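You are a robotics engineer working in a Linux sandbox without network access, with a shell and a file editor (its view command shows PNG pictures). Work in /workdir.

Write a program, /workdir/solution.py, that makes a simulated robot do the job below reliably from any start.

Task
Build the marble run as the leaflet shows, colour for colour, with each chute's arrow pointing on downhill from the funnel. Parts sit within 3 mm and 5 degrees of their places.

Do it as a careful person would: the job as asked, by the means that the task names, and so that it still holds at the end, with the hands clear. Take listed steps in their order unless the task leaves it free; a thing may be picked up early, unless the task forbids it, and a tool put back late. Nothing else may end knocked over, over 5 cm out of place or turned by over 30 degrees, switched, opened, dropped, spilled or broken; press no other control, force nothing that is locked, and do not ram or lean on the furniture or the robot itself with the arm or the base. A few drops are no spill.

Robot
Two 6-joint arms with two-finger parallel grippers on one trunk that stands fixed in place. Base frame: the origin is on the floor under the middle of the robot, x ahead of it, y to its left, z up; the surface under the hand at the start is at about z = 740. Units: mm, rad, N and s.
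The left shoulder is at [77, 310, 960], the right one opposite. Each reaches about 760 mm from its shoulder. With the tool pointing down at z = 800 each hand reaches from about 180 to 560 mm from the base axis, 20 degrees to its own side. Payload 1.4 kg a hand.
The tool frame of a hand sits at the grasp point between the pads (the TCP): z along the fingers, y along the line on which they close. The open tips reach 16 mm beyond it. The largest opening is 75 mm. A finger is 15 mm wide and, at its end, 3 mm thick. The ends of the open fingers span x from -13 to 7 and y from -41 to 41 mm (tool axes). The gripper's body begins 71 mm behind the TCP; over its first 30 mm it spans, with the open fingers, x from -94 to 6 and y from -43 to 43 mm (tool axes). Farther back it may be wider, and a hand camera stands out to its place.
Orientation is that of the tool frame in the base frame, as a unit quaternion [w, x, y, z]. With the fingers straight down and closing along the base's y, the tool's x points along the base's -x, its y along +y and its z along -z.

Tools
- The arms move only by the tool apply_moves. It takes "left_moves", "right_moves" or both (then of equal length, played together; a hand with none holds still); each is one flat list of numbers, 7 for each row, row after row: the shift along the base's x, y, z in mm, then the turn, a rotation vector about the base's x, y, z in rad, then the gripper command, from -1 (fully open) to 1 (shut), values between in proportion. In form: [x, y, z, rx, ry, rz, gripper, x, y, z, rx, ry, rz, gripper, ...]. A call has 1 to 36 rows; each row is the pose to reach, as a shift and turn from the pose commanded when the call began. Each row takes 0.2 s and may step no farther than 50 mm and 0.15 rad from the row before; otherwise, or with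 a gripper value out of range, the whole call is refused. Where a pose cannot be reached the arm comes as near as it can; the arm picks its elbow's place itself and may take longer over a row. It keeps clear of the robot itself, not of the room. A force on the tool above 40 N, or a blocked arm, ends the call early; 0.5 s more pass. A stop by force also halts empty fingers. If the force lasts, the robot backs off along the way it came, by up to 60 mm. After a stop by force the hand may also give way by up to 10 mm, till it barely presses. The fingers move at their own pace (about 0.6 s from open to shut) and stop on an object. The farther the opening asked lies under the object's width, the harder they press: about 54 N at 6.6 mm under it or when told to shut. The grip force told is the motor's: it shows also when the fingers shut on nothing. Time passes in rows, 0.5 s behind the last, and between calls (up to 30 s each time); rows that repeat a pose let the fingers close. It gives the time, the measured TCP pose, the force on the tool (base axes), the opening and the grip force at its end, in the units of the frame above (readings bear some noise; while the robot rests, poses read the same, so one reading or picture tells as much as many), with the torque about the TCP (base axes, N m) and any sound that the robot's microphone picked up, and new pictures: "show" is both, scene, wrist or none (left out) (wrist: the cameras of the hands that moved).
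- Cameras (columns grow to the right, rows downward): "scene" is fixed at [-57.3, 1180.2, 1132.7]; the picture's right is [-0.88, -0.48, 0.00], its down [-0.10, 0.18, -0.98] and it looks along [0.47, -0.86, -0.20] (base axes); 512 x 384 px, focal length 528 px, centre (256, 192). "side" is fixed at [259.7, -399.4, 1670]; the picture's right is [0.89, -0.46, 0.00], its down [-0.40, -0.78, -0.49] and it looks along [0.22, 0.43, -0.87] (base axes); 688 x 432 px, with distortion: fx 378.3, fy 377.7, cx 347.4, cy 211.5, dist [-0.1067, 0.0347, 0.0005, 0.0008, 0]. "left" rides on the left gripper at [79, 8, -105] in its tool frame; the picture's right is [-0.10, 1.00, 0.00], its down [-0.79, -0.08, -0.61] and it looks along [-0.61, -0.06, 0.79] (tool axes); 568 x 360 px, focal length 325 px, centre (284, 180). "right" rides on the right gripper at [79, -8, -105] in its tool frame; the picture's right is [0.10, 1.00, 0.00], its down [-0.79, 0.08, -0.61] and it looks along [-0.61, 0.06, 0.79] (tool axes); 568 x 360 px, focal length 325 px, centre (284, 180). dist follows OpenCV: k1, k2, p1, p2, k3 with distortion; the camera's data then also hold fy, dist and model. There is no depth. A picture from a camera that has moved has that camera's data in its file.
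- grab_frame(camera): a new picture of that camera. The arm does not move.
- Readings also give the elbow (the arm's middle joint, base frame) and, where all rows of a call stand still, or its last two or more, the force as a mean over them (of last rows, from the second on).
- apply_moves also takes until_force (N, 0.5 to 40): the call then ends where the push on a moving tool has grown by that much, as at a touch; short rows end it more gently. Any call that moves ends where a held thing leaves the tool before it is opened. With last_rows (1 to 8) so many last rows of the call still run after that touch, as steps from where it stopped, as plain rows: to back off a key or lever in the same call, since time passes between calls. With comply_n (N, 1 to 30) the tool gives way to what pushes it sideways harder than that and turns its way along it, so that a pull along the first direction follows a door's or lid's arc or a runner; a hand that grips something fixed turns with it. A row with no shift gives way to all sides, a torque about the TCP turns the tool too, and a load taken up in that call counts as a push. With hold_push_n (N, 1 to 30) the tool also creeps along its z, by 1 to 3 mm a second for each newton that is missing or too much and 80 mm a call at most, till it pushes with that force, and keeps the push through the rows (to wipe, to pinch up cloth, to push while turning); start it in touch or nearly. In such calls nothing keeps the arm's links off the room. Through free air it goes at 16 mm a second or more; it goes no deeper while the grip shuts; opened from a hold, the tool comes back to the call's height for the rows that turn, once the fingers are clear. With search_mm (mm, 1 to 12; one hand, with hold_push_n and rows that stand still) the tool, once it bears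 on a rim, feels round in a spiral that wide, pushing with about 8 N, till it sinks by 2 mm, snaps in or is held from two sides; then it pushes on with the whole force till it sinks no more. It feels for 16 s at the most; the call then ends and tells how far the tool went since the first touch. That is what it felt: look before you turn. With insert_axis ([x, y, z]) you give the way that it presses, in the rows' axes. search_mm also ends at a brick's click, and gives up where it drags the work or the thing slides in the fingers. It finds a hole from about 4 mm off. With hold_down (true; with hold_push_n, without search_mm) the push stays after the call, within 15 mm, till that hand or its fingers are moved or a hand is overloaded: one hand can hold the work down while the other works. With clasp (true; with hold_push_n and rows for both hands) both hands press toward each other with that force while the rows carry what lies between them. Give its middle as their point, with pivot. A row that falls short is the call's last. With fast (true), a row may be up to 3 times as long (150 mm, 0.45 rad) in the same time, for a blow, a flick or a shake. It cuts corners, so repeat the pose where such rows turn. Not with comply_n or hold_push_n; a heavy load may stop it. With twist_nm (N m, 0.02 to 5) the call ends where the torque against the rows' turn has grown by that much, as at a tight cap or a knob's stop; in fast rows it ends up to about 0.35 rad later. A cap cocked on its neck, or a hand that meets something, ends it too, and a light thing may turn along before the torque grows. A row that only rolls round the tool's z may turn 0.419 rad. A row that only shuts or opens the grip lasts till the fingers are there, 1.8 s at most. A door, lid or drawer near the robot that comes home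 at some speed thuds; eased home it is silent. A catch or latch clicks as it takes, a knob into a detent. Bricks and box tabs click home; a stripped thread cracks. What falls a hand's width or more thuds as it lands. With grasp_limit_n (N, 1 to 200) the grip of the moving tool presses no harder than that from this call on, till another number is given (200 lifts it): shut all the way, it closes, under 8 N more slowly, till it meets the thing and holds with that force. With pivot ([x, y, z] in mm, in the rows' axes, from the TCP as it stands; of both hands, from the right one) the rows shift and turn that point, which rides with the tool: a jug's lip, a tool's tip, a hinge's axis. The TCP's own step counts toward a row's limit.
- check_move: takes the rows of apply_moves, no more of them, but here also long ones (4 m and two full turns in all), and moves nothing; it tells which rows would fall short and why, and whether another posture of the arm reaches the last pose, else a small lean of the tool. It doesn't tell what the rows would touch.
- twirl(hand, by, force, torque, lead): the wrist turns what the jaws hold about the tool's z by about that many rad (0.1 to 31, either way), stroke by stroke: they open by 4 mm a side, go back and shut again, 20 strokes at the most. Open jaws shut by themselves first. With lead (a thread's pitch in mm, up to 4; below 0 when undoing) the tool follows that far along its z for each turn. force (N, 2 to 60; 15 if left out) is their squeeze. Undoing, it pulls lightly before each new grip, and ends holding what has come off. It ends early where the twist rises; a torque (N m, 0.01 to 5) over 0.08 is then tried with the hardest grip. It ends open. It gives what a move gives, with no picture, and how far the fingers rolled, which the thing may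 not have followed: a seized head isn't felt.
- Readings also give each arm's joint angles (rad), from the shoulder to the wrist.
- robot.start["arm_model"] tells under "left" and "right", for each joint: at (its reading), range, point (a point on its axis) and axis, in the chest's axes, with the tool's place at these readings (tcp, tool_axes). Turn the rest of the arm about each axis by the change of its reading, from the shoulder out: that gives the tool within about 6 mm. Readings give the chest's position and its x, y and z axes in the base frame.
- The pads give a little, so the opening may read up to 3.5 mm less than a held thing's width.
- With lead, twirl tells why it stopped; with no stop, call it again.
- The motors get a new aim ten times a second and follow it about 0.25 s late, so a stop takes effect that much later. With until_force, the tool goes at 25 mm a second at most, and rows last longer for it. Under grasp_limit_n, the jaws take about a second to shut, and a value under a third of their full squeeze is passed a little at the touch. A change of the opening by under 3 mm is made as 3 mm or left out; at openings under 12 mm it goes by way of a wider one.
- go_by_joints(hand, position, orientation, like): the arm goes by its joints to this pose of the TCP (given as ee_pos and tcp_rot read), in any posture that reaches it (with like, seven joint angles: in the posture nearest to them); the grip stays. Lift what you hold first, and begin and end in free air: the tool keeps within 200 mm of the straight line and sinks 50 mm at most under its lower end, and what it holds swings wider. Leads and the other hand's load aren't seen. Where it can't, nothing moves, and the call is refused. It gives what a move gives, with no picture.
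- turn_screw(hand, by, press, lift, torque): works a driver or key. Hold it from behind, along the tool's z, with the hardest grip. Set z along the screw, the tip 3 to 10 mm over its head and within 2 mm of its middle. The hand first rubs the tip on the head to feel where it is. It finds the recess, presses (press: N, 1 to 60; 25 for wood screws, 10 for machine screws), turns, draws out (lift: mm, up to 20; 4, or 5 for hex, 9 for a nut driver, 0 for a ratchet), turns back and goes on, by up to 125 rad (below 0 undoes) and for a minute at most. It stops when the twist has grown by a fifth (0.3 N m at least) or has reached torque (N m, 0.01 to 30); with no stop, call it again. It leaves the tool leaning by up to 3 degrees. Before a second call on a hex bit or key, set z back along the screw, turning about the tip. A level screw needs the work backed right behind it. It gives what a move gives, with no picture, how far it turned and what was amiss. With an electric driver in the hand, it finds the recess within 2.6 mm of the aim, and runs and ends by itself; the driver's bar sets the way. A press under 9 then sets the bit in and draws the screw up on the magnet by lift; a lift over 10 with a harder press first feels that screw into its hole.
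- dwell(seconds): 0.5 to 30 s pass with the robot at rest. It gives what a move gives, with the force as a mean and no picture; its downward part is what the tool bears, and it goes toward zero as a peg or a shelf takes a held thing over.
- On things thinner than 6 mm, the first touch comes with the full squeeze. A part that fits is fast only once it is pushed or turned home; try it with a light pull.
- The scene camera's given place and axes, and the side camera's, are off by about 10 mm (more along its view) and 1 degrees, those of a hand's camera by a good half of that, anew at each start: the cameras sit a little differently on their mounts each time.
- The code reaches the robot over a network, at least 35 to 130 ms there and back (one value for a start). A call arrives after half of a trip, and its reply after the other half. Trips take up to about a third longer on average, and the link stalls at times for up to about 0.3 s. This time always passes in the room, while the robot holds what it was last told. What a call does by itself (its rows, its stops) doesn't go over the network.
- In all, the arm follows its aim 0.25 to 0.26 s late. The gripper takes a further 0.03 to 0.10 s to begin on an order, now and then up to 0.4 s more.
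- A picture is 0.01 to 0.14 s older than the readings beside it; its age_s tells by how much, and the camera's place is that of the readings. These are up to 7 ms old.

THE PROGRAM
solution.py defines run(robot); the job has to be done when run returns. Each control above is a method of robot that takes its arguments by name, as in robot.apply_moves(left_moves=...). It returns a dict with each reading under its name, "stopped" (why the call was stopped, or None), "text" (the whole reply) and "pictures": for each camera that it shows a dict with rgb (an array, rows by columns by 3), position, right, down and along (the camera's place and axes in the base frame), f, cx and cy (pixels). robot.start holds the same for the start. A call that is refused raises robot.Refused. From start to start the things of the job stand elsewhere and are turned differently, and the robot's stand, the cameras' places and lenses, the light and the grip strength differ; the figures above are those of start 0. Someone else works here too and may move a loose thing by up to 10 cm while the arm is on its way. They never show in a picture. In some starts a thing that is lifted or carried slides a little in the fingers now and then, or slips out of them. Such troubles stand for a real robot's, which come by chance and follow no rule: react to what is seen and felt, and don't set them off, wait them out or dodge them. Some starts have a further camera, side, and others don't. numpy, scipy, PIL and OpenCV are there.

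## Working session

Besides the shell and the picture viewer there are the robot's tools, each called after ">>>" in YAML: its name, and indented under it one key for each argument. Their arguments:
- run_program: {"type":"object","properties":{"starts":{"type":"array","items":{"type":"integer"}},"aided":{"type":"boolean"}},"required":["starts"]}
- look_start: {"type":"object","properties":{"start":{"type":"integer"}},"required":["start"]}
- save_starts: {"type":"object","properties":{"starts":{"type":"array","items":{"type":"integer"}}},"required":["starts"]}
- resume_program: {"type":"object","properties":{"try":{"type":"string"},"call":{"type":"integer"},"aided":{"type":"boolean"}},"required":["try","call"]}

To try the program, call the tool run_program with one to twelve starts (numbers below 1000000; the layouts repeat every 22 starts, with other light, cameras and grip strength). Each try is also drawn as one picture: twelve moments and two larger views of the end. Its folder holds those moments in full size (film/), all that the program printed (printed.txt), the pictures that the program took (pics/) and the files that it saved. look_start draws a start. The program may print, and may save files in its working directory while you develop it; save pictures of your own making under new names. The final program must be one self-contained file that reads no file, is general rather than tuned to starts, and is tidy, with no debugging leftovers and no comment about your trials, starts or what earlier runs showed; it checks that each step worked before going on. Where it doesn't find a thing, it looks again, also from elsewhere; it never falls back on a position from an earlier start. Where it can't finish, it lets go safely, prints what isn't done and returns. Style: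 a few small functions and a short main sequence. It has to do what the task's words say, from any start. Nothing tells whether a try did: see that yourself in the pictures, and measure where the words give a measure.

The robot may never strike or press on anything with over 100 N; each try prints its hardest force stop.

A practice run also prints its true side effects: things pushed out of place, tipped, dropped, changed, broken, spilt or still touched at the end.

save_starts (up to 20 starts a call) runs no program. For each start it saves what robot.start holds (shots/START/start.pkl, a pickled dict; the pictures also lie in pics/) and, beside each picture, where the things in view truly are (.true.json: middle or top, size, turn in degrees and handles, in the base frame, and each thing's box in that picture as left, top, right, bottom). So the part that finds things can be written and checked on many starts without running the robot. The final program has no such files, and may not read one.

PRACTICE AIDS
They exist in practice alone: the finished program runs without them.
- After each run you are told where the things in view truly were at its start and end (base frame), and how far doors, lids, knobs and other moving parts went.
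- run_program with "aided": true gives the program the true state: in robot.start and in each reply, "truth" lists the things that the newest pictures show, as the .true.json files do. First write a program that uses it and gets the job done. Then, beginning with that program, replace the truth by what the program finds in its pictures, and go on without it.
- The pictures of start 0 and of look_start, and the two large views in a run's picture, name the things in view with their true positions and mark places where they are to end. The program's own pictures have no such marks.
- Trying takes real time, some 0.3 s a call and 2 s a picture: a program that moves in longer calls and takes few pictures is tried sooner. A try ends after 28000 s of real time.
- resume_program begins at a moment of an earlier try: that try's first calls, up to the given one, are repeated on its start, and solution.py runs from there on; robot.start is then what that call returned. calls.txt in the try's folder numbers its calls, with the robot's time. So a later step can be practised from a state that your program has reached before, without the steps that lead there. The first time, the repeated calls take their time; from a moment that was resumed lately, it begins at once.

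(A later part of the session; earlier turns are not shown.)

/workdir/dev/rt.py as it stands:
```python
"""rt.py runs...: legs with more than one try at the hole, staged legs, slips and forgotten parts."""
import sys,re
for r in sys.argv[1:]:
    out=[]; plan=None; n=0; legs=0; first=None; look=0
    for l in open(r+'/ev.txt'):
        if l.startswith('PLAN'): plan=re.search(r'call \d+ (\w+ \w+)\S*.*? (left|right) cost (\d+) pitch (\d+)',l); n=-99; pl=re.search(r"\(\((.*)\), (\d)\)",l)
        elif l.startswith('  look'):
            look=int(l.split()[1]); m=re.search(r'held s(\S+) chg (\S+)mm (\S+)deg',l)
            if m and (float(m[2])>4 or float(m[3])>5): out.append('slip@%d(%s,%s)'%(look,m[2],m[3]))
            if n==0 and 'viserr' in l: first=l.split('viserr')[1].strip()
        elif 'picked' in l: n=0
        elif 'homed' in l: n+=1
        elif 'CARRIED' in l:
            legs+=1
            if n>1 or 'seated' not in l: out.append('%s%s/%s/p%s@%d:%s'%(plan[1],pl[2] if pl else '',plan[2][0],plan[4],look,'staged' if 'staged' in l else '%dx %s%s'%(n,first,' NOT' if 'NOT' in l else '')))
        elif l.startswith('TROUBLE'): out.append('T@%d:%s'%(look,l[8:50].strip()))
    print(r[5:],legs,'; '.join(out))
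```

>>> run_program:
  starts: [22,23,25,27,28,29,30,32,36,41,85,98]
  aided: true

```text
start 22: the program ran to its end; ended at 744 s after 404 calls; force stops 0; side effects: none; picture: runs/032_start22/film.png
truly, at the start (base frame, mm): marble run base middle [574.0, 42.0, 755.0], turned -95.0 degrees; red column middle [483.0, 208.0, 769.0], turned -56.0 degrees; red column middle [692.0, -102.0, 769.0], turned -77.0 degrees; red column middle [470.0, 402.0, 769.0], turned -125.0 degrees; blue column middle [470.0, -121.0, 769.0], turned -103.0 degrees; blue column middle [417.0, 285.0, 769.0], turned -98.0 degrees; yellow column middle [468.0, -290.0, 769.0], turned -98.0 degrees; green column middle [554.0, 213.0, 769.0], turned -90.0 degrees; orange chute middle [615.0, 252.0, 769.0], turned -82.0 degrees; purple chute middle [548.0, -204.0, 769.0], turned 96.0 degrees; teal chute middle [619.0, -158.0, 769.0], turned -82.0 degrees; yellow funnel middle [713.0, 284.0, 768.0], turned -110.0 degrees; pink turret middle [478.0, -214.0, 768.0], turned -77.0 degrees; pink turret middle [493.0, 284.0, 768.0], turned -65.0 degrees; pink turret middle [740.0, -203.0, 768.0], turned -61.0 degrees
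truly, at the end (base frame, mm): marble run base middle [546.0, 40.0, 755.0], turned -101.0 degrees; red column middle [610.0, 83.0, 837.0], turned -67.0 degrees; red column middle [610.0, 83.0, 885.0], turned -29.0 degrees; red column middle [610.0, 83.0, 789.0], turned -171.0 degrees; blue column middle [590.0, -25.0, 789.0], turned -105.0 degrees; blue column middle [590.0, -25.0, 837.0], turned -129.0 degrees; yellow column middle [482.0, -3.0, 789.0], turned -68.0 degrees; green column middle [504.0, 104.0, 789.0], turned -101.0 degrees; orange chute middle [601.0, 29.0, 933.0], turned -100.0 degrees; purple chute middle [537.0, -14.0, 885.0], turned 169.0 degrees; teal chute middle [494.0, 51.0, 837.0], turned 79.0 degrees; yellow funnel middle [609.0, 83.0, 980.0], turned -125.0 degrees; pink turret middle [483.0, -3.0, 932.0], turned -55.0 degrees; pink turret middle [504.0, 105.0, 884.0], turned -90.0 degrees; pink turret middle [592.0, -25.0, 980.0], turned -34.0 degrees
Trouble: the red column is not where it was
calls 404 robot time 744.1 real 710 cpu 71

start 23: the program ran to its end; ended at 765 s after 418 calls; force stops 0; side effects: none; picture: runs/032_start23/film.png
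truly, at the start (base frame, mm): marble run base middle [603.0, 48.0, 755.0], turned -114.0 degrees; red column middle [425.0, 99.0, 769.0], turned -64.0 degrees; red column middle [737.0, -120.0, 769.0], turned -89.0 degrees; red column middle [486.0, 360.0, 769.0], turned -85.0 degrees; blue column middle [421.0, -101.0, 769.0], turned -92.0 degrees; blue column middle [465.0, 286.0, 769.0], turned -95.0 degrees; yellow column middle [489.0, -332.0, 769.0], turned -76.0 degrees; green column middle [521.0, 218.0, 769.0], turned -110.0 degrees; orange chute middle [609.0, 301.0, 769.0], turned -85.0 degrees; purple chute middle [533.0, -220.0, 769.0], turned 93.0 degrees; teal chute middle [628.0, -184.0, 769.0], turned -95.0 degrees; yellow funnel middle [730.0, 249.0, 768.0], turned -73.0 degrees; pink turret middle [456.0, -238.0, 768.0], turned -73.0 degrees; pink turret middle [541.0, 281.0, 768.0], turned -86.0 degrees; pink turret middle [733.0, -198.0, 768.0], turned -93.0 degrees
truly, at the end (base frame, mm): marble run base middle [576.0, 43.0, 755.0], turned -117.0 degrees; red column middle [649.0, 67.0, 837.0], turned -63.0 degrees; red column middle [650.0, 67.0, 789.0], turned -42.0 degrees; red column middle [649.0, 67.0, 885.0], turned -113.0 degrees; blue column middle [600.0, -31.0, 789.0], turned -94.0 degrees; blue column middle [600.0, -31.0, 837.0], turned -121.0 degrees; yellow column middle [502.0, 18.0, 789.0], turned -39.0 degrees; green column middle [551.0, 116.0, 789.0], turned -131.0 degrees; orange chute middle [624.0, 18.0, 933.0], turned -117.0 degrees; purple chute middle [550.0, -7.0, 885.0], turned 154.0 degrees; teal chute middle [526.0, 67.0, 837.0], turned 64.0 degrees; yellow funnel middle [649.0, 67.0, 980.0], turned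 -90.0 degrees; pink turret middle [501.0, 18.0, 932.0], turned -49.0 degrees; pink turret middle [550.0, 116.0, 884.0], turned -91.0 degrees; pink turret middle [600.0, -31.0, 980.0], turned -74.0 degrees
Trouble: the pink turret is not where it was
calls 418 robot time 765.0 real 726 cpu 75

start 25: the program ran to its end; ended at 733 s after 426 calls; force stops 0; side effects: none; picture: runs/032_start25/film.png
truly, at the start (base frame, mm): marble run base middle [571.0, 51.0, 755.0], turned -91.0 degrees; red column middle [484.0, 225.0, 769.0], turned -100.0 degrees; red column middle [723.0, 21.0, 769.0], turned -65.0 degrees; red column middle [539.0, 400.0, 769.0], turned -111.0 degrees; blue column middle [499.0, -85.0, 769.0], turned -78.0 degrees; blue column middle [476.0, 289.0, 769.0], turned -106.0 degrees; yellow column middle [515.0, -310.0, 769.0], turned -68.0 degrees; green column middle [544.0, 223.0, 769.0], turned -101.0 degrees; orange chute middle [612.0, 307.0, 769.0], turned -99.0 degrees; purple chute middle [534.0, -196.0, 769.0], turned 84.0 degrees; teal chute middle [600.0, -210.0, 769.0], turned -87.0 degrees; yellow funnel middle [723.0, 270.0, 768.0], turned -76.0 degrees; pink turret middle [406.0, -162.0, 768.0], turned -94.0 degrees; pink turret middle [540.0, 290.0, 768.0], turned -90.0 degrees; pink turret middle [701.0, -218.0, 768.0], turned -92.0 degrees
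truly, at the end (base frame, mm): marble run base middle [537.0, 49.0, 755.0], turned -99.0 degrees; red column middle [600.0, 95.0, 885.0], turned -118.0 degrees; red column middle [600.0, 95.0, 789.0], turned -68.0 degrees; red column middle [601.0, 95.0, 837.0], turned -158.0 degrees; blue column middle [583.0, -14.0, 789.0], turned -72.0 degrees; blue column middle [583.0, -14.0, 837.0], turned -138.0 degrees; yellow column middle [474.0, 3.0, 789.0], turned -32.0 degrees; green column middle [491.0, 112.0, 789.0], turned -114.0 degrees; orange chute middle [591.0, 40.0, 933.0], turned -99.0 degrees; purple chute middle [529.0, -5.0, 885.0], turned 171.0 degrees; teal chute middle [483.0, 57.0, 837.0], turned 81.0 degrees; yellow funnel middle [600.0, 94.0, 980.0], turned -95.0 degrees; pink turret middle [475.0, 2.0, 932.0], turned -78.0 degrees; pink turret middle [492.0, 112.0, 884.0], turned -115.0 degrees; pink turret middle [583.0, -14.0, 980.0], turned -70.0 degrees
Trouble: the red column is not where it was
calls 426 robot time 732.6 real 720 cpu 74

start 27: the program ran to its end; ended at 729 s after 389 calls; force stops 0; side effects: none; picture: runs/032_start27/film.png
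truly, at the start (base frame, mm): marble run base middle [592.0, -7.0, 755.0], turned -94.0 degrees; red column middle [421.0, 116.0, 769.0], turned -84.0 degrees; red column middle [684.0, -181.0, 769.0], turned -117.0 degrees; red column middle [517.0, 318.0, 769.0], turned -105.0 degrees; blue column middle [414.0, -55.0, 769.0], turned -85.0 degrees; blue column middle [454.0, 284.0, 769.0], turned -115.0 degrees; yellow column middle [409.0, -307.0, 769.0], turned -94.0 degrees; green column middle [500.0, 152.0, 769.0], turned -76.0 degrees; orange chute middle [616.0, 219.0, 769.0], turned -98.0 degrees; purple chute middle [533.0, -231.0, 769.0], turned 83.0 degrees; teal chute middle [609.0, -198.0, 769.0], turned -92.0 degrees; yellow funnel middle [709.0, 202.0, 768.0], turned -71.0 degrees; pink turret middle [445.0, -242.0, 768.0], turned -64.0 degrees; pink turret middle [501.0, 219.0, 768.0], turned -81.0 degrees; pink turret middle [683.0, -248.0, 768.0], turned -75.0 degrees
truly, at the end (base frame, mm): marble run base middle [559.0, -9.0, 755.0], turned -85.0 degrees; red column middle [609.0, 50.0, 837.0], turned -74.0 degrees; red column middle [609.0, 50.0, 789.0], turned -89.0 degrees; red column middle [609.0, 50.0, 885.0], turned -132.0 degrees; blue column middle [619.0, -59.0, 789.0], turned -90.0 degrees; blue column middle [619.0, -58.0, 837.0], turned -128.0 degrees; yellow column middle [510.0, -69.0, 789.0], turned -59.0 degrees; green column middle [500.0, 41.0, 789.0], turned -83.0 degrees; orange chute middle [614.0, -4.0, 933.0], turned -85.0 degrees; purple chute middle [565.0, -63.0, 885.0], turned -175.0 degrees; teal chute middle [505.0, -14.0, 837.0], turned 95.0 degrees; yellow funnel middle [610.0, 51.0, 980.0], turned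 -79.0 degrees; pink turret middle [510.0, -67.0, 932.0], turned -40.0 degrees; pink turret middle [501.0, 41.0, 884.0], turned -99.0 degrees; pink turret middle [619.0, -59.0, 980.0], turned -52.0 degrees
calls 389 robot time 729.2 real 734 cpu 69

start 28: the program ran to its end; ended at 766 s after 429 calls; force stops 0; side effects: none; picture: runs/032_start28/film.png
truly, at the start (base frame, mm): marble run base middle [626.0, 50.0, 755.0], turned -110.0 degrees; red column middle [462.0, 239.0, 769.0], turned -88.0 degrees; red column middle [749.0, -110.0, 769.0], turned -80.0 degrees; red column middle [475.0, 378.0, 769.0], turned -91.0 degrees; blue column middle [446.0, -25.0, 769.0], turned -61.0 degrees; blue column middle [415.0, 319.0, 769.0], turned -76.0 degrees; yellow column middle [424.0, -265.0, 769.0], turned -82.0 degrees; green column middle [457.0, 150.0, 769.0], turned -80.0 degrees; orange chute middle [615.0, 269.0, 769.0], turned -94.0 degrees; purple chute middle [536.0, -206.0, 769.0], turned 103.0 degrees; teal chute middle [619.0, -173.0, 769.0], turned -80.0 degrees; yellow funnel middle [700.0, 277.0, 768.0], turned -101.0 degrees; pink turret middle [424.0, -162.0, 768.0], turned -104.0 degrees; pink turret middle [553.0, 232.0, 768.0], turned -89.0 degrees; pink turret middle [772.0, -194.0, 768.0], turned -64.0 degrees
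truly, at the end (base frame, mm): marble run base middle [597.0, 45.0, 755.0], turned -114.0 degrees; red column middle [669.0, 72.0, 789.0], turned -114.0 degrees; red column middle [668.0, 72.0, 885.0], turned -56.0 degrees; red column middle [669.0, 72.0, 837.0], turned -116.0 degrees; blue column middle [624.0, -27.0, 837.0], turned -75.0 degrees; blue column middle [625.0, -27.0, 789.0], turned -110.0 degrees; yellow column middle [524.0, 18.0, 789.0], turned -65.0 degrees; green column middle [569.0, 118.0, 789.0], turned -83.0 degrees; orange chute middle [645.0, 22.0, 933.0], turned -114.0 degrees; purple chute middle [573.0, -6.0, 885.0], turned 156.0 degrees; teal chute middle [546.0, 68.0, 837.0], turned 66.0 degrees; yellow funnel middle [667.0, 73.0, 980.0], turned -120.0 degrees; pink turret middle [623.0, -28.0, 980.0], turned -92.0 degrees; pink turret middle [568.0, 118.0, 884.0], turned -95.0 degrees; pink turret middle [523.0, 17.0, 932.0], turned -33.0 degrees
calls 429 robot time 766.0 real 743 cpu 82

start 29: the program ran to its end; ended at 752 s after 409 calls; force stops 0; side effects: none; picture: runs/032_start29/film.png
truly, at the start (base frame, mm): marble run base middle [546.0, 67.0, 755.0], turned -99.0 degrees; red column middle [406.0, 228.0, 769.0], turned -117.0 degrees; red column middle [692.0, -113.0, 769.0], turned -103.0 degrees; red column middle [526.0, 397.0, 769.0], turned -85.0 degrees; blue column middle [456.0, -100.0, 769.0], turned -63.0 degrees; blue column middle [473.0, 329.0, 769.0], turned -83.0 degrees; yellow column middle [436.0, -260.0, 769.0], turned -66.0 degrees; green column middle [472.0, 226.0, 769.0], turned -89.0 degrees; orange chute middle [622.0, 269.0, 769.0], turned -96.0 degrees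; purple chute middle [539.0, -163.0, 769.0], turned 87.0 degrees; teal chute middle [614.0, -225.0, 769.0], turned -90.0 degrees; yellow funnel middle [708.0, 234.0, 768.0], turned -86.0 degrees; pink turret middle [467.0, -166.0, 768.0], turned -101.0 degrees; pink turret middle [547.0, 309.0, 768.0], turned -77.0 degrees; pink turret middle [753.0, -189.0, 768.0], turned -110.0 degrees
truly, at the end (base frame, mm): marble run base middle [546.0, 67.0, 755.0], turned -99.0 degrees; red column middle [609.0, 112.0, 789.0], turned -125.0 degrees; red column middle [608.0, 113.0, 885.0], turned -100.0 degrees; red column middle [609.0, 113.0, 837.0], turned -113.0 degrees; blue column middle [592.0, 4.0, 837.0], turned -43.0 degrees; blue column middle [593.0, 4.0, 789.0], turned -122.0 degrees; yellow column middle [483.0, 21.0, 789.0], turned -39.0 degrees; green column middle [501.0, 130.0, 789.0], turned -91.0 degrees; orange chute middle [599.0, 59.0, 933.0], turned -99.0 degrees; purple chute middle [537.0, 13.0, 885.0], turned 171.0 degrees; teal chute middle [492.0, 75.0, 837.0], turned 81.0 degrees; yellow funnel middle [608.0, 113.0, 980.0], turned -105.0 degrees; pink turret middle [483.0, 22.0, 932.0], turned -80.0 degrees; pink turret middle [501.0, 129.0, 884.0], turned -97.0 degrees; pink turret middle [591.0, 5.0, 980.0], turned -88.0 degrees
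Trouble: the teal chute is not where it was
calls 409 robot time 751.6 real 695 cpu 75

start 30: the program ran to its end; ended at 833 s after 446 calls; force stops 0; side effects: none; picture: runs/032_start30/film.png
truly, at the start (base frame, mm): marble run base middle [590.0, 24.0, 755.0], turned -89.0 degrees; red column middle [472.0, 232.0, 769.0], turned -67.0 degrees; red column middle [750.0, -21.0, 769.0], turned -117.0 degrees; red column middle [514.0, 379.0, 769.0], turned -119.0 degrees; blue column middle [407.0, -39.0, 769.0], turned -58.0 degrees; blue column middle [439.0, 325.0, 769.0], turned -106.0 degrees; yellow column middle [403.0, -139.0, 769.0], turned -82.0 degrees; green column middle [532.0, 171.0, 769.0], turned -87.0 degrees; orange chute middle [602.0, 274.0, 769.0], turned -91.0 degrees; purple chute middle [550.0, -200.0, 769.0], turned 92.0 degrees; teal chute middle [617.0, -174.0, 769.0], turned -99.0 degrees; yellow funnel middle [721.0, 204.0, 768.0], turned -101.0 degrees; pink turret middle [482.0, -169.0, 768.0], turned -101.0 degrees; pink turret middle [525.0, 314.0, 768.0], turned -104.0 degrees; pink turret middle [764.0, -168.0, 768.0], turned -91.0 degrees
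truly, at the end (base frame, mm): marble run base middle [561.0, 30.0, 755.0], turned -98.0 degrees; red column middle [623.0, 76.0, 837.0], turned -85.0 degrees; red column middle [623.0, 76.0, 789.0], turned -132.0 degrees; red column middle [623.0, 76.0, 885.0], turned -155.0 degrees; blue column middle [607.0, -32.0, 837.0], turned -81.0 degrees; blue column middle [608.0, -32.0, 789.0], turned -145.0 degrees; yellow column middle [499.0, -17.0, 789.0], turned -84.0 degrees; green column middle [515.0, 92.0, 789.0], turned -103.0 degrees; orange chute middle [616.0, 22.0, 933.0], turned -98.0 degrees; purple chute middle [553.0, -24.0, 885.0], turned 171.0 degrees; teal chute middle [507.0, 38.0, 837.0], turned 82.0 degrees; yellow funnel middle [623.0, 76.0, 980.0], turned -111.0 degrees; pink turret middle [608.0, -33.0, 980.0], turned -99.0 degrees; pink turret middle [516.0, 92.0, 884.0], turned -138.0 degrees; pink turret middle [499.0, -15.0, 932.0], turned -69.0 degrees
calls 446 robot time 832.5 real 789 cpu 88

start 32: the program ran to its end; ended at 777 s after 444 calls; force stops 0; side effects: none; picture: runs/032_start32/film.png
truly, at the start (base frame, mm): marble run base middle [580.0, 50.0, 755.0], turned -69.0 degrees; red column middle [465.0, 215.0, 769.0], turned -110.0 degrees; red column middle [694.0, -130.0, 769.0], turned -125.0 degrees; red column middle [525.0, 370.0, 769.0], turned -93.0 degrees; blue column middle [406.0, 8.0, 769.0], turned -100.0 degrees; blue column middle [402.0, 280.0, 769.0], turned -107.0 degrees; yellow column middle [450.0, -252.0, 769.0], turned -90.0 degrees; green column middle [533.0, 210.0, 769.0], turned -105.0 degrees; orange chute middle [617.0, 270.0, 769.0], turned -99.0 degrees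; purple chute middle [548.0, -212.0, 769.0], turned 100.0 degrees; teal chute middle [619.0, -171.0, 769.0], turned -84.0 degrees; yellow funnel middle [718.0, 243.0, 768.0], turned -88.0 degrees; pink turret middle [418.0, -88.0, 768.0], turned -94.0 degrees; pink turret middle [542.0, 277.0, 768.0], turned -91.0 degrees; pink turret middle [704.0, -220.0, 768.0], turned -100.0 degrees
truly, at the end (base frame, mm): marble run base middle [559.0, 32.0, 755.0], turned -75.0 degrees; red column middle [598.0, 100.0, 837.0], turned -118.0 degrees; red column middle [598.0, 99.0, 885.0], turned -78.0 degrees; red column middle [598.0, 99.0, 789.0], turned -125.0 degrees; blue column middle [626.0, -7.0, 789.0], turned -89.0 degrees; blue column middle [626.0, -7.0, 837.0], turned -139.0 degrees; yellow column middle [519.0, -35.0, 789.0], turned -75.0 degrees; green column middle [492.0, 72.0, 789.0], turned -120.0 degrees; orange chute middle [612.0, 46.0, 933.0], turned -75.0 degrees; purple chute middle [573.0, -21.0, 885.0], turned -165.0 degrees; teal chute middle [506.0, 19.0, 837.0], turned 105.0 degrees; yellow funnel middle [597.0, 100.0, 980.0], turned -110.0 degrees; pink turret middle [521.0, -35.0, 932.0], turned -92.0 degrees; pink turret middle [492.0, 72.0, 884.0], turned -123.0 degrees; pink turret middle [626.0, -7.0, 980.0], turned -84.0 degrees
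calls 444 robot time 777.0 real 774 cpu 72

start 36: the program ran to its end; ended at 795 s after 456 calls; force stops 0; side effects: none; picture: runs/032_start36/film.png
truly, at the start (base frame, mm): marble run base middle [612.0, 59.0, 755.0], turned -74.0 degrees; red column middle [437.0, 202.0, 769.0], turned -121.0 degrees; red column middle [722.0, -105.0, 769.0], turned -118.0 degrees; red column middle [454.0, 358.0, 769.0], turned -99.0 degrees; blue column middle [409.0, -83.0, 769.0], turned -56.0 degrees; blue column middle [455.0, 286.0, 769.0], turned -120.0 degrees; yellow column middle [566.0, -321.0, 769.0], turned -60.0 degrees; green column middle [545.0, 225.0, 769.0], turned -80.0 degrees; orange chute middle [631.0, 300.0, 769.0], turned -89.0 degrees; purple chute middle [541.0, -185.0, 769.0], turned 75.0 degrees; teal chute middle [633.0, -198.0, 769.0], turned -90.0 degrees; yellow funnel middle [728.0, 284.0, 768.0], turned -106.0 degrees; pink turret middle [444.0, -211.0, 768.0], turned -82.0 degrees; pink turret middle [567.0, 322.0, 768.0], turned -100.0 degrees; pink turret middle [744.0, -203.0, 768.0], turned -76.0 degrees
truly, at the end (base frame, mm): marble run base middle [591.0, 72.0, 755.0], turned -75.0 degrees; red column middle [631.0, 139.0, 789.0], turned -127.0 degrees; red column middle [631.0, 140.0, 885.0], turned -85.0 degrees; red column middle [631.0, 139.0, 837.0], turned -122.0 degrees; blue column middle [659.0, 33.0, 789.0], turned -20.0 degrees; blue column middle [659.0, 33.0, 837.0], turned -140.0 degrees; yellow column middle [552.0, 5.0, 789.0], turned -38.0 degrees; green column middle [524.0, 112.0, 789.0], turned -92.0 degrees; orange chute middle [644.0, 87.0, 933.0], turned -76.0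 degrees; purple chute middle [605.0, 20.0, 885.0], turned -166.0 degrees; teal chute middle [538.0, 59.0, 837.0], turned 105.0 degrees; yellow funnel middle [630.0, 140.0, 980.0], turned -110.0 degrees; pink turret middle [658.0, 34.0, 980.0], turned -53.0 degrees; pink turret middle [525.0, 112.0, 884.0], turned -123.0 degrees; pink turret middle [551.0, 7.0, 932.0], turned -56.0 degrees
calls 456 robot time 795.5 real 756 cpu 80

start 41: the program ran to its end; ended at 713 s after 408 calls; force stops 0; side effects: none; picture: runs/032_start41/film.png
truly, at the start (base frame, mm): marble run base middle [546.0, 60.0, 755.0], turned -80.0 degrees; red column middle [460.0, 210.0, 769.0], turned -80.0 degrees; red column middle [716.0, -130.0, 769.0], turned -124.0 degrees; red column middle [450.0, 360.0, 769.0], turned -60.0 degrees; blue column middle [421.0, -97.0, 769.0], turned -58.0 degrees; blue column middle [395.0, 287.0, 769.0], turned -88.0 degrees; yellow column middle [413.0, -297.0, 769.0], turned -91.0 degrees; green column middle [526.0, 213.0, 769.0], turned -89.0 degrees; orange chute middle [616.0, 326.0, 769.0], turned -97.0 degrees; purple chute middle [531.0, -201.0, 769.0], turned 91.0 degrees; teal chute middle [616.0, -149.0, 769.0], turned -101.0 degrees; yellow funnel middle [702.0, 292.0, 768.0], turned -89.0 degrees; pink turret middle [416.0, -181.0, 768.0], turned -118.0 degrees; pink turret middle [486.0, 275.0, 768.0], turned -64.0 degrees; pink turret middle [691.0, -221.0, 768.0], turned -116.0 degrees
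truly, at the end (base frame, mm): marble run base middle [548.0, 60.0, 755.0], turned -80.0 degrees; red column middle [593.0, 123.0, 789.0], turned -91.0 degrees; red column middle [592.0, 122.0, 885.0], turned -117.0 degrees; red column middle [593.0, 123.0, 837.0], turned -88.0 degrees; blue column middle [612.0, 15.0, 789.0], turned -35.0 degrees; blue column middle [611.0, 15.0, 837.0], turned -108.0 degrees; yellow column middle [503.0, -3.0, 789.0], turned -58.0 degrees; green column middle [485.0, 105.0, 789.0], turned -101.0 degrees; orange chute middle [601.0, 69.0, 933.0], turned -80.0 degrees; purple chute middle [557.0, 5.0, 885.0], turned -170.0 degrees; teal chute middle [494.0, 51.0, 837.0], turned 99.0 degrees; yellow funnel middle [592.0, 123.0, 980.0], turned -100.0 degrees; pink turret middle [503.0, -4.0, 932.0], turned -105.0 degrees; pink turret middle [485.0, 105.0, 884.0], turned -76.0 degrees; pink turret middle [611.0, 14.0, 980.0], turned -93.0 degrees
calls 408 robot time 712.6 real 695 cpu 69

start 85: the program ran to its end; ended at 690 s after 391 calls; force stops 0; side effects: none; picture: runs/032_start85/film.png
truly, at the start (base frame, mm): marble run base middle [546.0, 60.0, 755.0], turned -80.0 degrees; red column middle [460.0, 210.0, 769.0], turned -80.0 degrees; red column middle [716.0, -130.0, 769.0], turned -124.0 degrees; red column middle [450.0, 360.0, 769.0], turned -60.0 degrees; blue column middle [421.0, -97.0, 769.0], turned -58.0 degrees; blue column middle [395.0, 287.0, 769.0], turned -88.0 degrees; yellow column middle [413.0, -297.0, 769.0], turned -91.0 degrees; green column middle [526.0, 213.0, 769.0], turned -89.0 degrees; orange chute middle [616.0, 326.0, 769.0], turned -97.0 degrees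; purple chute middle [531.0, -201.0, 769.0], turned 91.0 degrees; teal chute middle [616.0, -149.0, 769.0], turned -101.0 degrees; yellow funnel middle [702.0, 292.0, 768.0], turned -89.0 degrees; pink turret middle [416.0, -181.0, 768.0], turned -118.0 degrees; pink turret middle [486.0, 275.0, 768.0], turned -64.0 degrees; pink turret middle [691.0, -221.0, 768.0], turned -116.0 degrees
truly, at the end (base frame, mm): marble run base middle [545.0, 60.0, 755.0], turned -80.0 degrees; red column middle [590.0, 123.0, 789.0], turned -93.0 degrees; red column middle [589.0, 124.0, 885.0], turned -108.0 degrees; red column middle [589.0, 123.0, 837.0], turned -91.0 degrees; blue column middle [609.0, 16.0, 789.0], turned -39.0 degrees; blue column middle [609.0, 16.0, 837.0], turned -110.0 degrees; yellow column middle [500.0, -4.0, 789.0], turned -50.0 degrees; green column middle [481.0, 105.0, 789.0], turned -100.0 degrees; orange chute middle [599.0, 70.0, 933.0], turned -80.0 degrees; purple chute middle [554.0, 7.0, 885.0], turned -170.0 degrees; teal chute middle [491.0, 51.0, 837.0], turned 100.0 degrees; yellow funnel middle [589.0, 124.0, 980.0], turned -96.0 degrees; pink turret middle [608.0, 17.0, 980.0], turned -91.0 degrees; pink turret middle [482.0, 105.0, 884.0], turned -89.0 degrees; pink turret middle [500.0, -2.0, 932.0], turned -87.0 degrees
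calls 391 robot time 690.0 real 669 cpu 67

start 98: the program ran to its end; ended at 760 s after 425 calls; force stops 0; side effects: none; picture: runs/032_start98/film.png
truly, at the start (base frame, mm): marble run base middle [580.0, 50.0, 755.0], turned -69.0 degrees; red column middle [465.0, 215.0, 769.0], turned -110.0 degrees; red column middle [694.0, -130.0, 769.0], turned -125.0 degrees; red column middle [525.0, 370.0, 769.0], turned -93.0 degrees; blue column middle [406.0, 8.0, 769.0], turned -100.0 degrees; blue column middle [402.0, 280.0, 769.0], turned -107.0 degrees; yellow column middle [450.0, -252.0, 769.0], turned -90.0 degrees; green column middle [533.0, 210.0, 769.0], turned -105.0 degrees; orange chute middle [617.0, 270.0, 769.0], turned -99.0 degrees; purple chute middle [548.0, -212.0, 769.0], turned 100.0 degrees; teal chute middle [619.0, -171.0, 769.0], turned -84.0 degrees; yellow funnel middle [718.0, 243.0, 768.0], turned -88.0 degrees; pink turret middle [418.0, -88.0, 768.0], turned -94.0 degrees; pink turret middle [542.0, 277.0, 768.0], turned -91.0 degrees; pink turret middle [704.0, -220.0, 768.0], turned -100.0 degrees
truly, at the end (base frame, mm): marble run base middle [552.0, 53.0, 755.0], turned -64.0 degrees; red column middle [578.0, 125.0, 837.0], turned -109.0 degrees; red column middle [578.0, 126.0, 885.0], turned -76.0 degrees; red column middle [578.0, 126.0, 789.0], turned -120.0 degrees; blue column middle [625.0, 27.0, 789.0], turned -78.0 degrees; blue column middle [625.0, 27.0, 837.0], turned -124.0 degrees; yellow column middle [527.0, -20.0, 789.0], turned -64.0 degrees; green column middle [478.0, 79.0, 789.0], turned -137.0 degrees; orange chute middle [602.0, 77.0, 933.0], turned -64.0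 degrees; purple chute middle [576.0, 3.0, 885.0], turned -155.0 degrees; teal chute middle [503.0, 30.0, 837.0], turned 116.0 degrees; yellow funnel middle [578.0, 126.0, 980.0], turned -111.0 degrees; pink turret middle [627.0, 27.0, 980.0], turned -76.0 degrees; pink turret middle [479.0, 79.0, 884.0], turned -116.0 degrees; pink turret middle [526.0, -20.0, 932.0], turned -75.0 degrees
calls 425 robot time 759.9 real 754 cpu 70
```

```bash
cd /workdir && export OPENBLAS_NUM_THREADS=1 && python dev/rt.py runs/032_* ; python dev/fin.py runs/032_*; python dev/fin3.py runs/032_* ; python dev/ho2.py runs/032_* | tail -30
```

```text
032_start22 15 T@6:the red column is not where it was; teal chute/r/p27@66:staged; slip@89(5.0,3.6)
032_start23 15 yellow column0/r/p31@33:2x [ 1.7 -0.7  0.1]; slip@53(4.8,1.0); teal chute/r/p27@72:staged; T@120:the pink turret is not where it was; slip@142(4.1,4.1)
032_start25 15 green column0/l/p31@38:2x [-1.4 -0.5  0.7]; T@48:the red column is not where it was; teal chute/r/p36@73:staged; orange chute3/l/p45@115:2x [ 0.1  1.  -1. ]; slip@142(4.1,3.6)
032_start27 15 teal chute/r/p27@69:staged; orange chute3/l/p45@108:2x [-0.3  0.1 -0.2]
032_start28 15 green column0/l/p31@39:3x [-0.5 -0.1 -0.6]; slip@69(10.0,4.6); teal chute/r/p36@73:staged; slip@77(9.3,5.2)
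032_start29 15 T@61:the teal chute is not where it was; teal chute/r/p27@73:staged; slip@92(5.2,2.9)
032_start30 16 teal chute/r/p27@12:staged; yellow column0/r/p31@41:2x [ 0.8 -0.4 -0.5]; teal chute/r/p18@83:staged
032_start32 15 teal chute/r/p36@66:staged; orange chute3/l/p45@114:2x [ 1.5  0.9 -0.4]
032_start36 16 teal chute/r/p45@73:staged; red column/r/p59@89:staged
032_start41 15 red column0/l/p38@15:2x [-1.4 -1.5  0.1]; green column0/l/p31@45:2x [-0.5 -2.  -0.5]; teal chute/r/p27@69:staged; slip@83(4.2,0.1); orange chute3/l/p45@111:2x [-0.2  1.2 -0.3]; slip@138(4.6,2.8)
032_start85 15 teal chute/r/p27@61:staged; slip@130(5.2,7.3)
032_start98 15 yellow column0/r/p31@32:2x [ 1.2 -2.1 -0.7]; green column0/l/p31@41:2x [-0.3 -0.9 -0.5]; slip@70(8.6,4.8); teal chute/r/p36@75:staged; slip@105(9.3,5.0)
032_start22  [0.7 0.7 0.7 1.6 0.7 0.7 2.1 0.7 1.5 1.1 2.6 1.6 1.6 1.6] dz 0 yaw 1 tilt 0
032_start23  [0.  0.  1.  1.4 0.  1.  1.4 1.  1.4 1.  0.  2.2 1.4 1. ] dz 0 yaw 1 tilt 0
032_start25  [0.3 0.3 0.3 0.3 0.3 1.1 0.7 0.3 0.7 0.5 0.3 0.7 1.6 0.7] dz 0 yaw 0 tilt 0
032_start27  [0.6 0.4 1.1 0.6 1.1 0.6 0.8 0.6 1.4 0.3 0.4 1.6 1.9 1.1] dz 0 yaw 0 tilt 0
032_start28  [1.1 0.6 1.  0.4 1.1 1.1 1.  1.8 1.8 2.3 1.9 1.2 1.4 2.6] dz 0 yaw 0 tilt 0
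032_start29  [0.7 1.3 0.3 0.7 0.3 0.3 0.7 1.  0.5 1.5 1.2 1.2 0.7 1. ] dz 0 yaw 0 tilt 0
032_start30  [0.8 0.2 0.2 0.8 0.8 0.8 0.6 0.8 0.6 0.6 0.9 1.8 1.8 0.8] dz 0 yaw 1 tilt 0
032_start32  [0.4 0.4 1.2 1.2 0.4 0.6 1.2 0.4 0.3 0.3 0.4 1.2 1.  1.1] dz 0 yaw 0 tilt 0
032_start36  [1.2 0.6 0.4 1.2 0.6 1.2 1.2 1.3 1.2 0.8 1.  1.8 2.6 0.6] dz 0 yaw 1 tilt 0
032_start41  [0.8 0.5 0.8 0.8 0.8 0.8 0.6 1.8 1.  1.3 1.6 0.8 0.5 0.9] dz 0 yaw 1 tilt 0
032_start85  [0.8 0.7 0.5 0.5 0.7 0.9 0.6 0.7 1.3 0.5 1.8 0.8 1.8 0.7] dz 0 yaw 0 tilt 0
032_start98  [0.9 0.9 0.6 0.8 0.9 1.7 1.2 0.9 0.6 0.6 1.6 0.9 0.9 0.9] dz 0 yaw 1 tilt 0
mean         [0.7 0.6 0.7 0.9 0.6 0.9 1.  0.9 1.  0.9 1.1 1.3 1.4 1.1]
['reco0', 'blco0', 'yeco0', 'grco0', 'blco1', 'reco1', 'tech1', 'reco2', 'puch2', 'orch3', 'pitu4', 'pitu2', 'pitu3', 'yefu4']
red    column 0 left 0.8 held [0.1  0.16 1.08] [0.18 0.3 ] free [0.04 0.06] end [-0.08  0.22] [0.4  0.38] worst [0.7 1.  1. ]
blue   column 0 left 0.8 held [0.45 0.01 0.83] [0.3  0.31] free [0.31 0.02] end [ 0.14 -0.25] [0.28 0.36] worst [0.8 0.8 1. ]
yellow column 0 left 0.0 held [0.44 0.23 1.  ] [0.44 0.24] free [0.18 0.04] end [0.04 0.02] [0.38 0.23] worst [0.5 0.6 0.9]
green  column 0 left 1.0 held [0.43 0.21 1.08] [0.44 0.35] free [0.15 0.11] end [ 0.01 -0.11] [0.45 0.27] worst [0.6 0.7 1.1]
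blue   column 1 left 0.8 held [ 0.34 -0.18  0.92] [0.98 0.53] free [-0.17 -0.08] end [-0.1   0.01] [0.36 0.48] worst [0.8 0.9 1.1]
red    column 1 left 1.0 held [1.   0.17 1.33] [1.03 0.69] free [ 0.07 -0.06] end [-0.1   0.34] [0.53 0.57] worst [1.  1.2 1.4]
teal   chute  1 left 0.4 held [ 1.19 -0.05  0.83] [0.73 0.4 ] free [ 0.17 -0.15] end [ 0.1  -0.24] [0.58 0.46] worst [0.8 1.  1.7]
red    column 2 left 0.4 held [0.01 0.51 1.08] [1.2  0.68] free [-0.32  0.25] end [-0.53  0.18] [0.63 0.53] worst [1.3 1.7 1.9]
purple chute  2 left 0.0 held [1.47 0.31 1.  ] [1.54 0.57] free [0.33 0.19] end [-0.01  0.22] [0.82 0.6 ] worst [1.3 1.3 1.6]
orange chute  3 left 1.0 held [0.93 0.55 1.42] [1.76 0.72] free [-0.07  0.45] end [-0.47  0.1 ] [0.76 0.56] worst [1.4 1.8 2.1]
pink   turret 4 left 0.2 held [-0.6  -0.1   1.25] [1.79 0.79] free [-0.35 -0.32] end [-0.13 -0.25] [1.02 0.73] worst [1.6 1.8 2.4]
pink   turret 2 left 1.0 held [0.63 0.02 1.42] [0.66 0.64] free [ 0.29 -0.28] end [ 0.3  -0.27] [0.73 0.57] worst [1.4 1.4 1.5]
pink   turret 3 left 0.1 held [0.47 0.87 1.  ] [0.77 0.96] free [0.36 0.55] end [0.4  0.61] [0.88 0.89] worst [1.8 1.9 2.2]
yellow funnel 4 left 1.0 held [0.03 0.41 2.08] [1.02 0.85] free [-0.76  0.22] end [-0.76  0.22] [0.9  0.53] worst [1.5 2.  2.6]
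-4.6 14 fail 1.0  first tries 14
-3.9 11 fail 2.0  first tries 11
-3.1 15 fail 3.0  first tries 13
-2.4 6 fail 1.0  first tries 2
-1.6 1 fail 0.0  first tries 0
-0.9 0 fail 0.0  first tries 0
-0.1 1 fail 0.0  first tries 0
0.6 0 fail 0.0  first tries 0
1.4 0 fail 0.0  first tries 0
2.1 0 fail 0.0  first tries 0
2.9 0 fail 0.0  first tries 0
3.6 0 fail 0.0  first tries 0
4.4 0 fail 0.0  first tries 0
5.1 0 fail 0.0  first tries 0
first tries: mean sd -4.07100379985549 0.9010292013474599
032_start28 gre l 31 0 FAIL 33 [-5.2  1.1 18.   0. ] 0.9 [0.6 0.8 8.  0. ]
032_start98 gre l 31 0 FAIL 37 [-5.1 -0.9 17.   0. ] 0.8 [ 1.9 -0.7  9.   0. ]
032_start30 yel r 31 0 FAIL 37 [-4.3  0.6 17.   0. ] 0.3 [1.1 0.  8.  0. ]
032_start41 gre l 31 0 FAIL 40 [-4.1  0.1 18.   1. ] 0.5 [0.3 0.4 8.  1. ]
032_start23 yel r 31 0 FAIL 28 [-3.5  0.8 17.   0. ] 0.7 [0.6 0.1 8.  1. ]
032_start98 yel r 31 0 FAIL 28 [-3.3  1.8 17.   1. ] 0.7 [1.7 1.6 9.  1. ]
032_start25 gre l 31 0 FAIL 34 [-3.3  0.8 17.   0. ] 0.4 [0.6 0.8 9.  1. ]
032_start41 red l 38 0 FAIL 11 [-3.2  0.9 18.   1. ] 0.2 [1.5 0.2 9.  1. ]
032_start28 gre l 31 1 FAIL 35 [-2.6 -0.5 15.   1. ] 0.8 [ 0.5 -0.4  8.   1. ]
```

View /workdir/runs/032_start25/film.png

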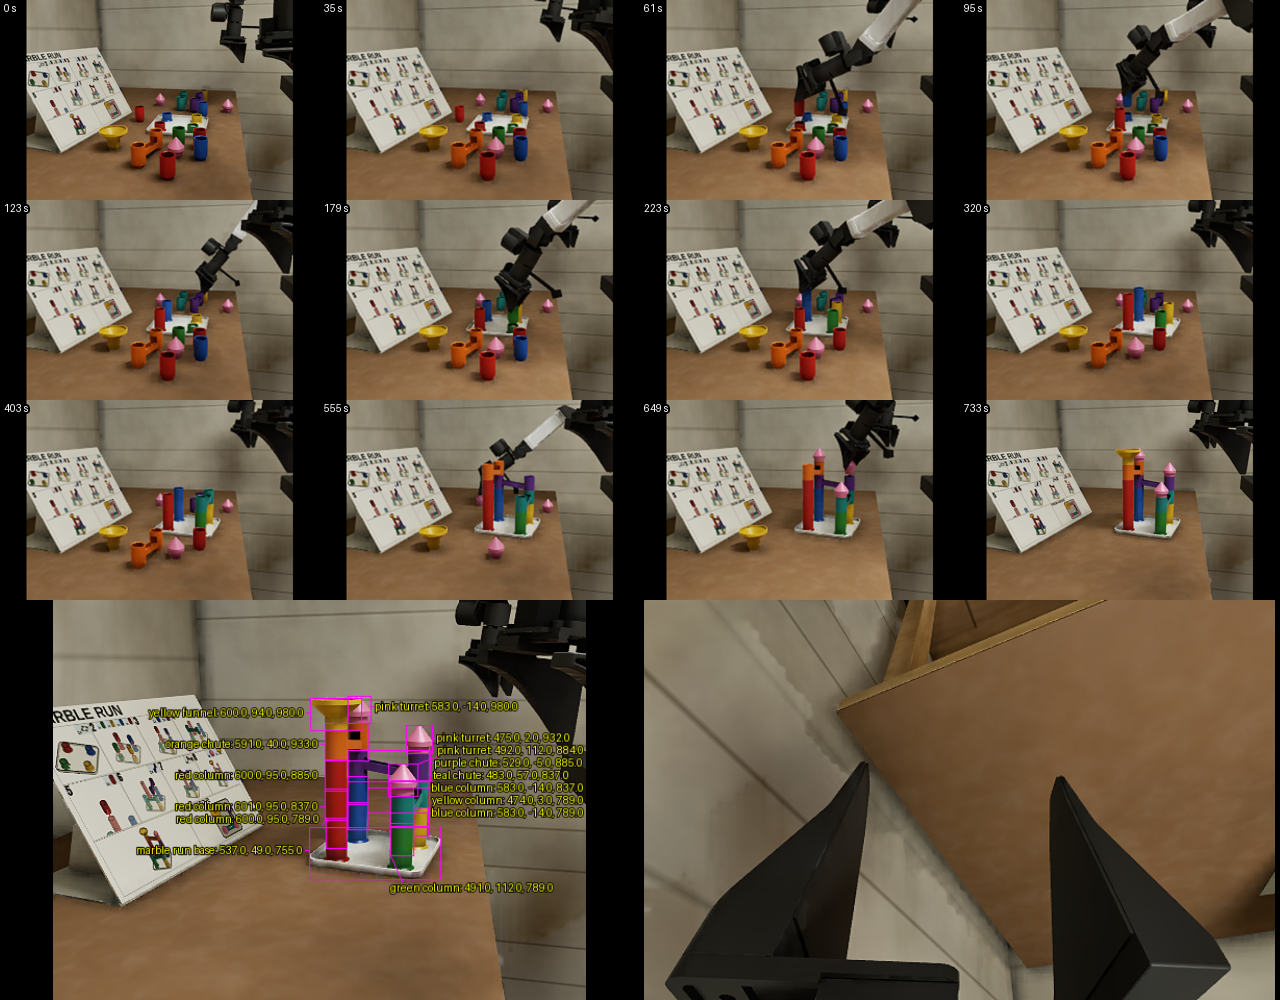

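View /workdir/start0/pics/000_side.png

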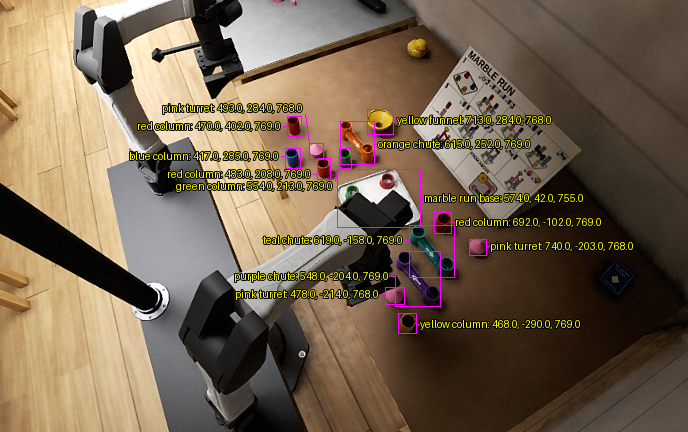

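```bash
cd /workdir && cat src/*.py > solution.py && python -m py_compile solution.py && grep -n "truth\|open(\"\|pickle\|imwrite" solution.py; wc -l solution.py; md5sum solution.py
```

```text
2075 solution.py
88fc76c12455d4c2c70f17dc0b30757b  solution.py
```

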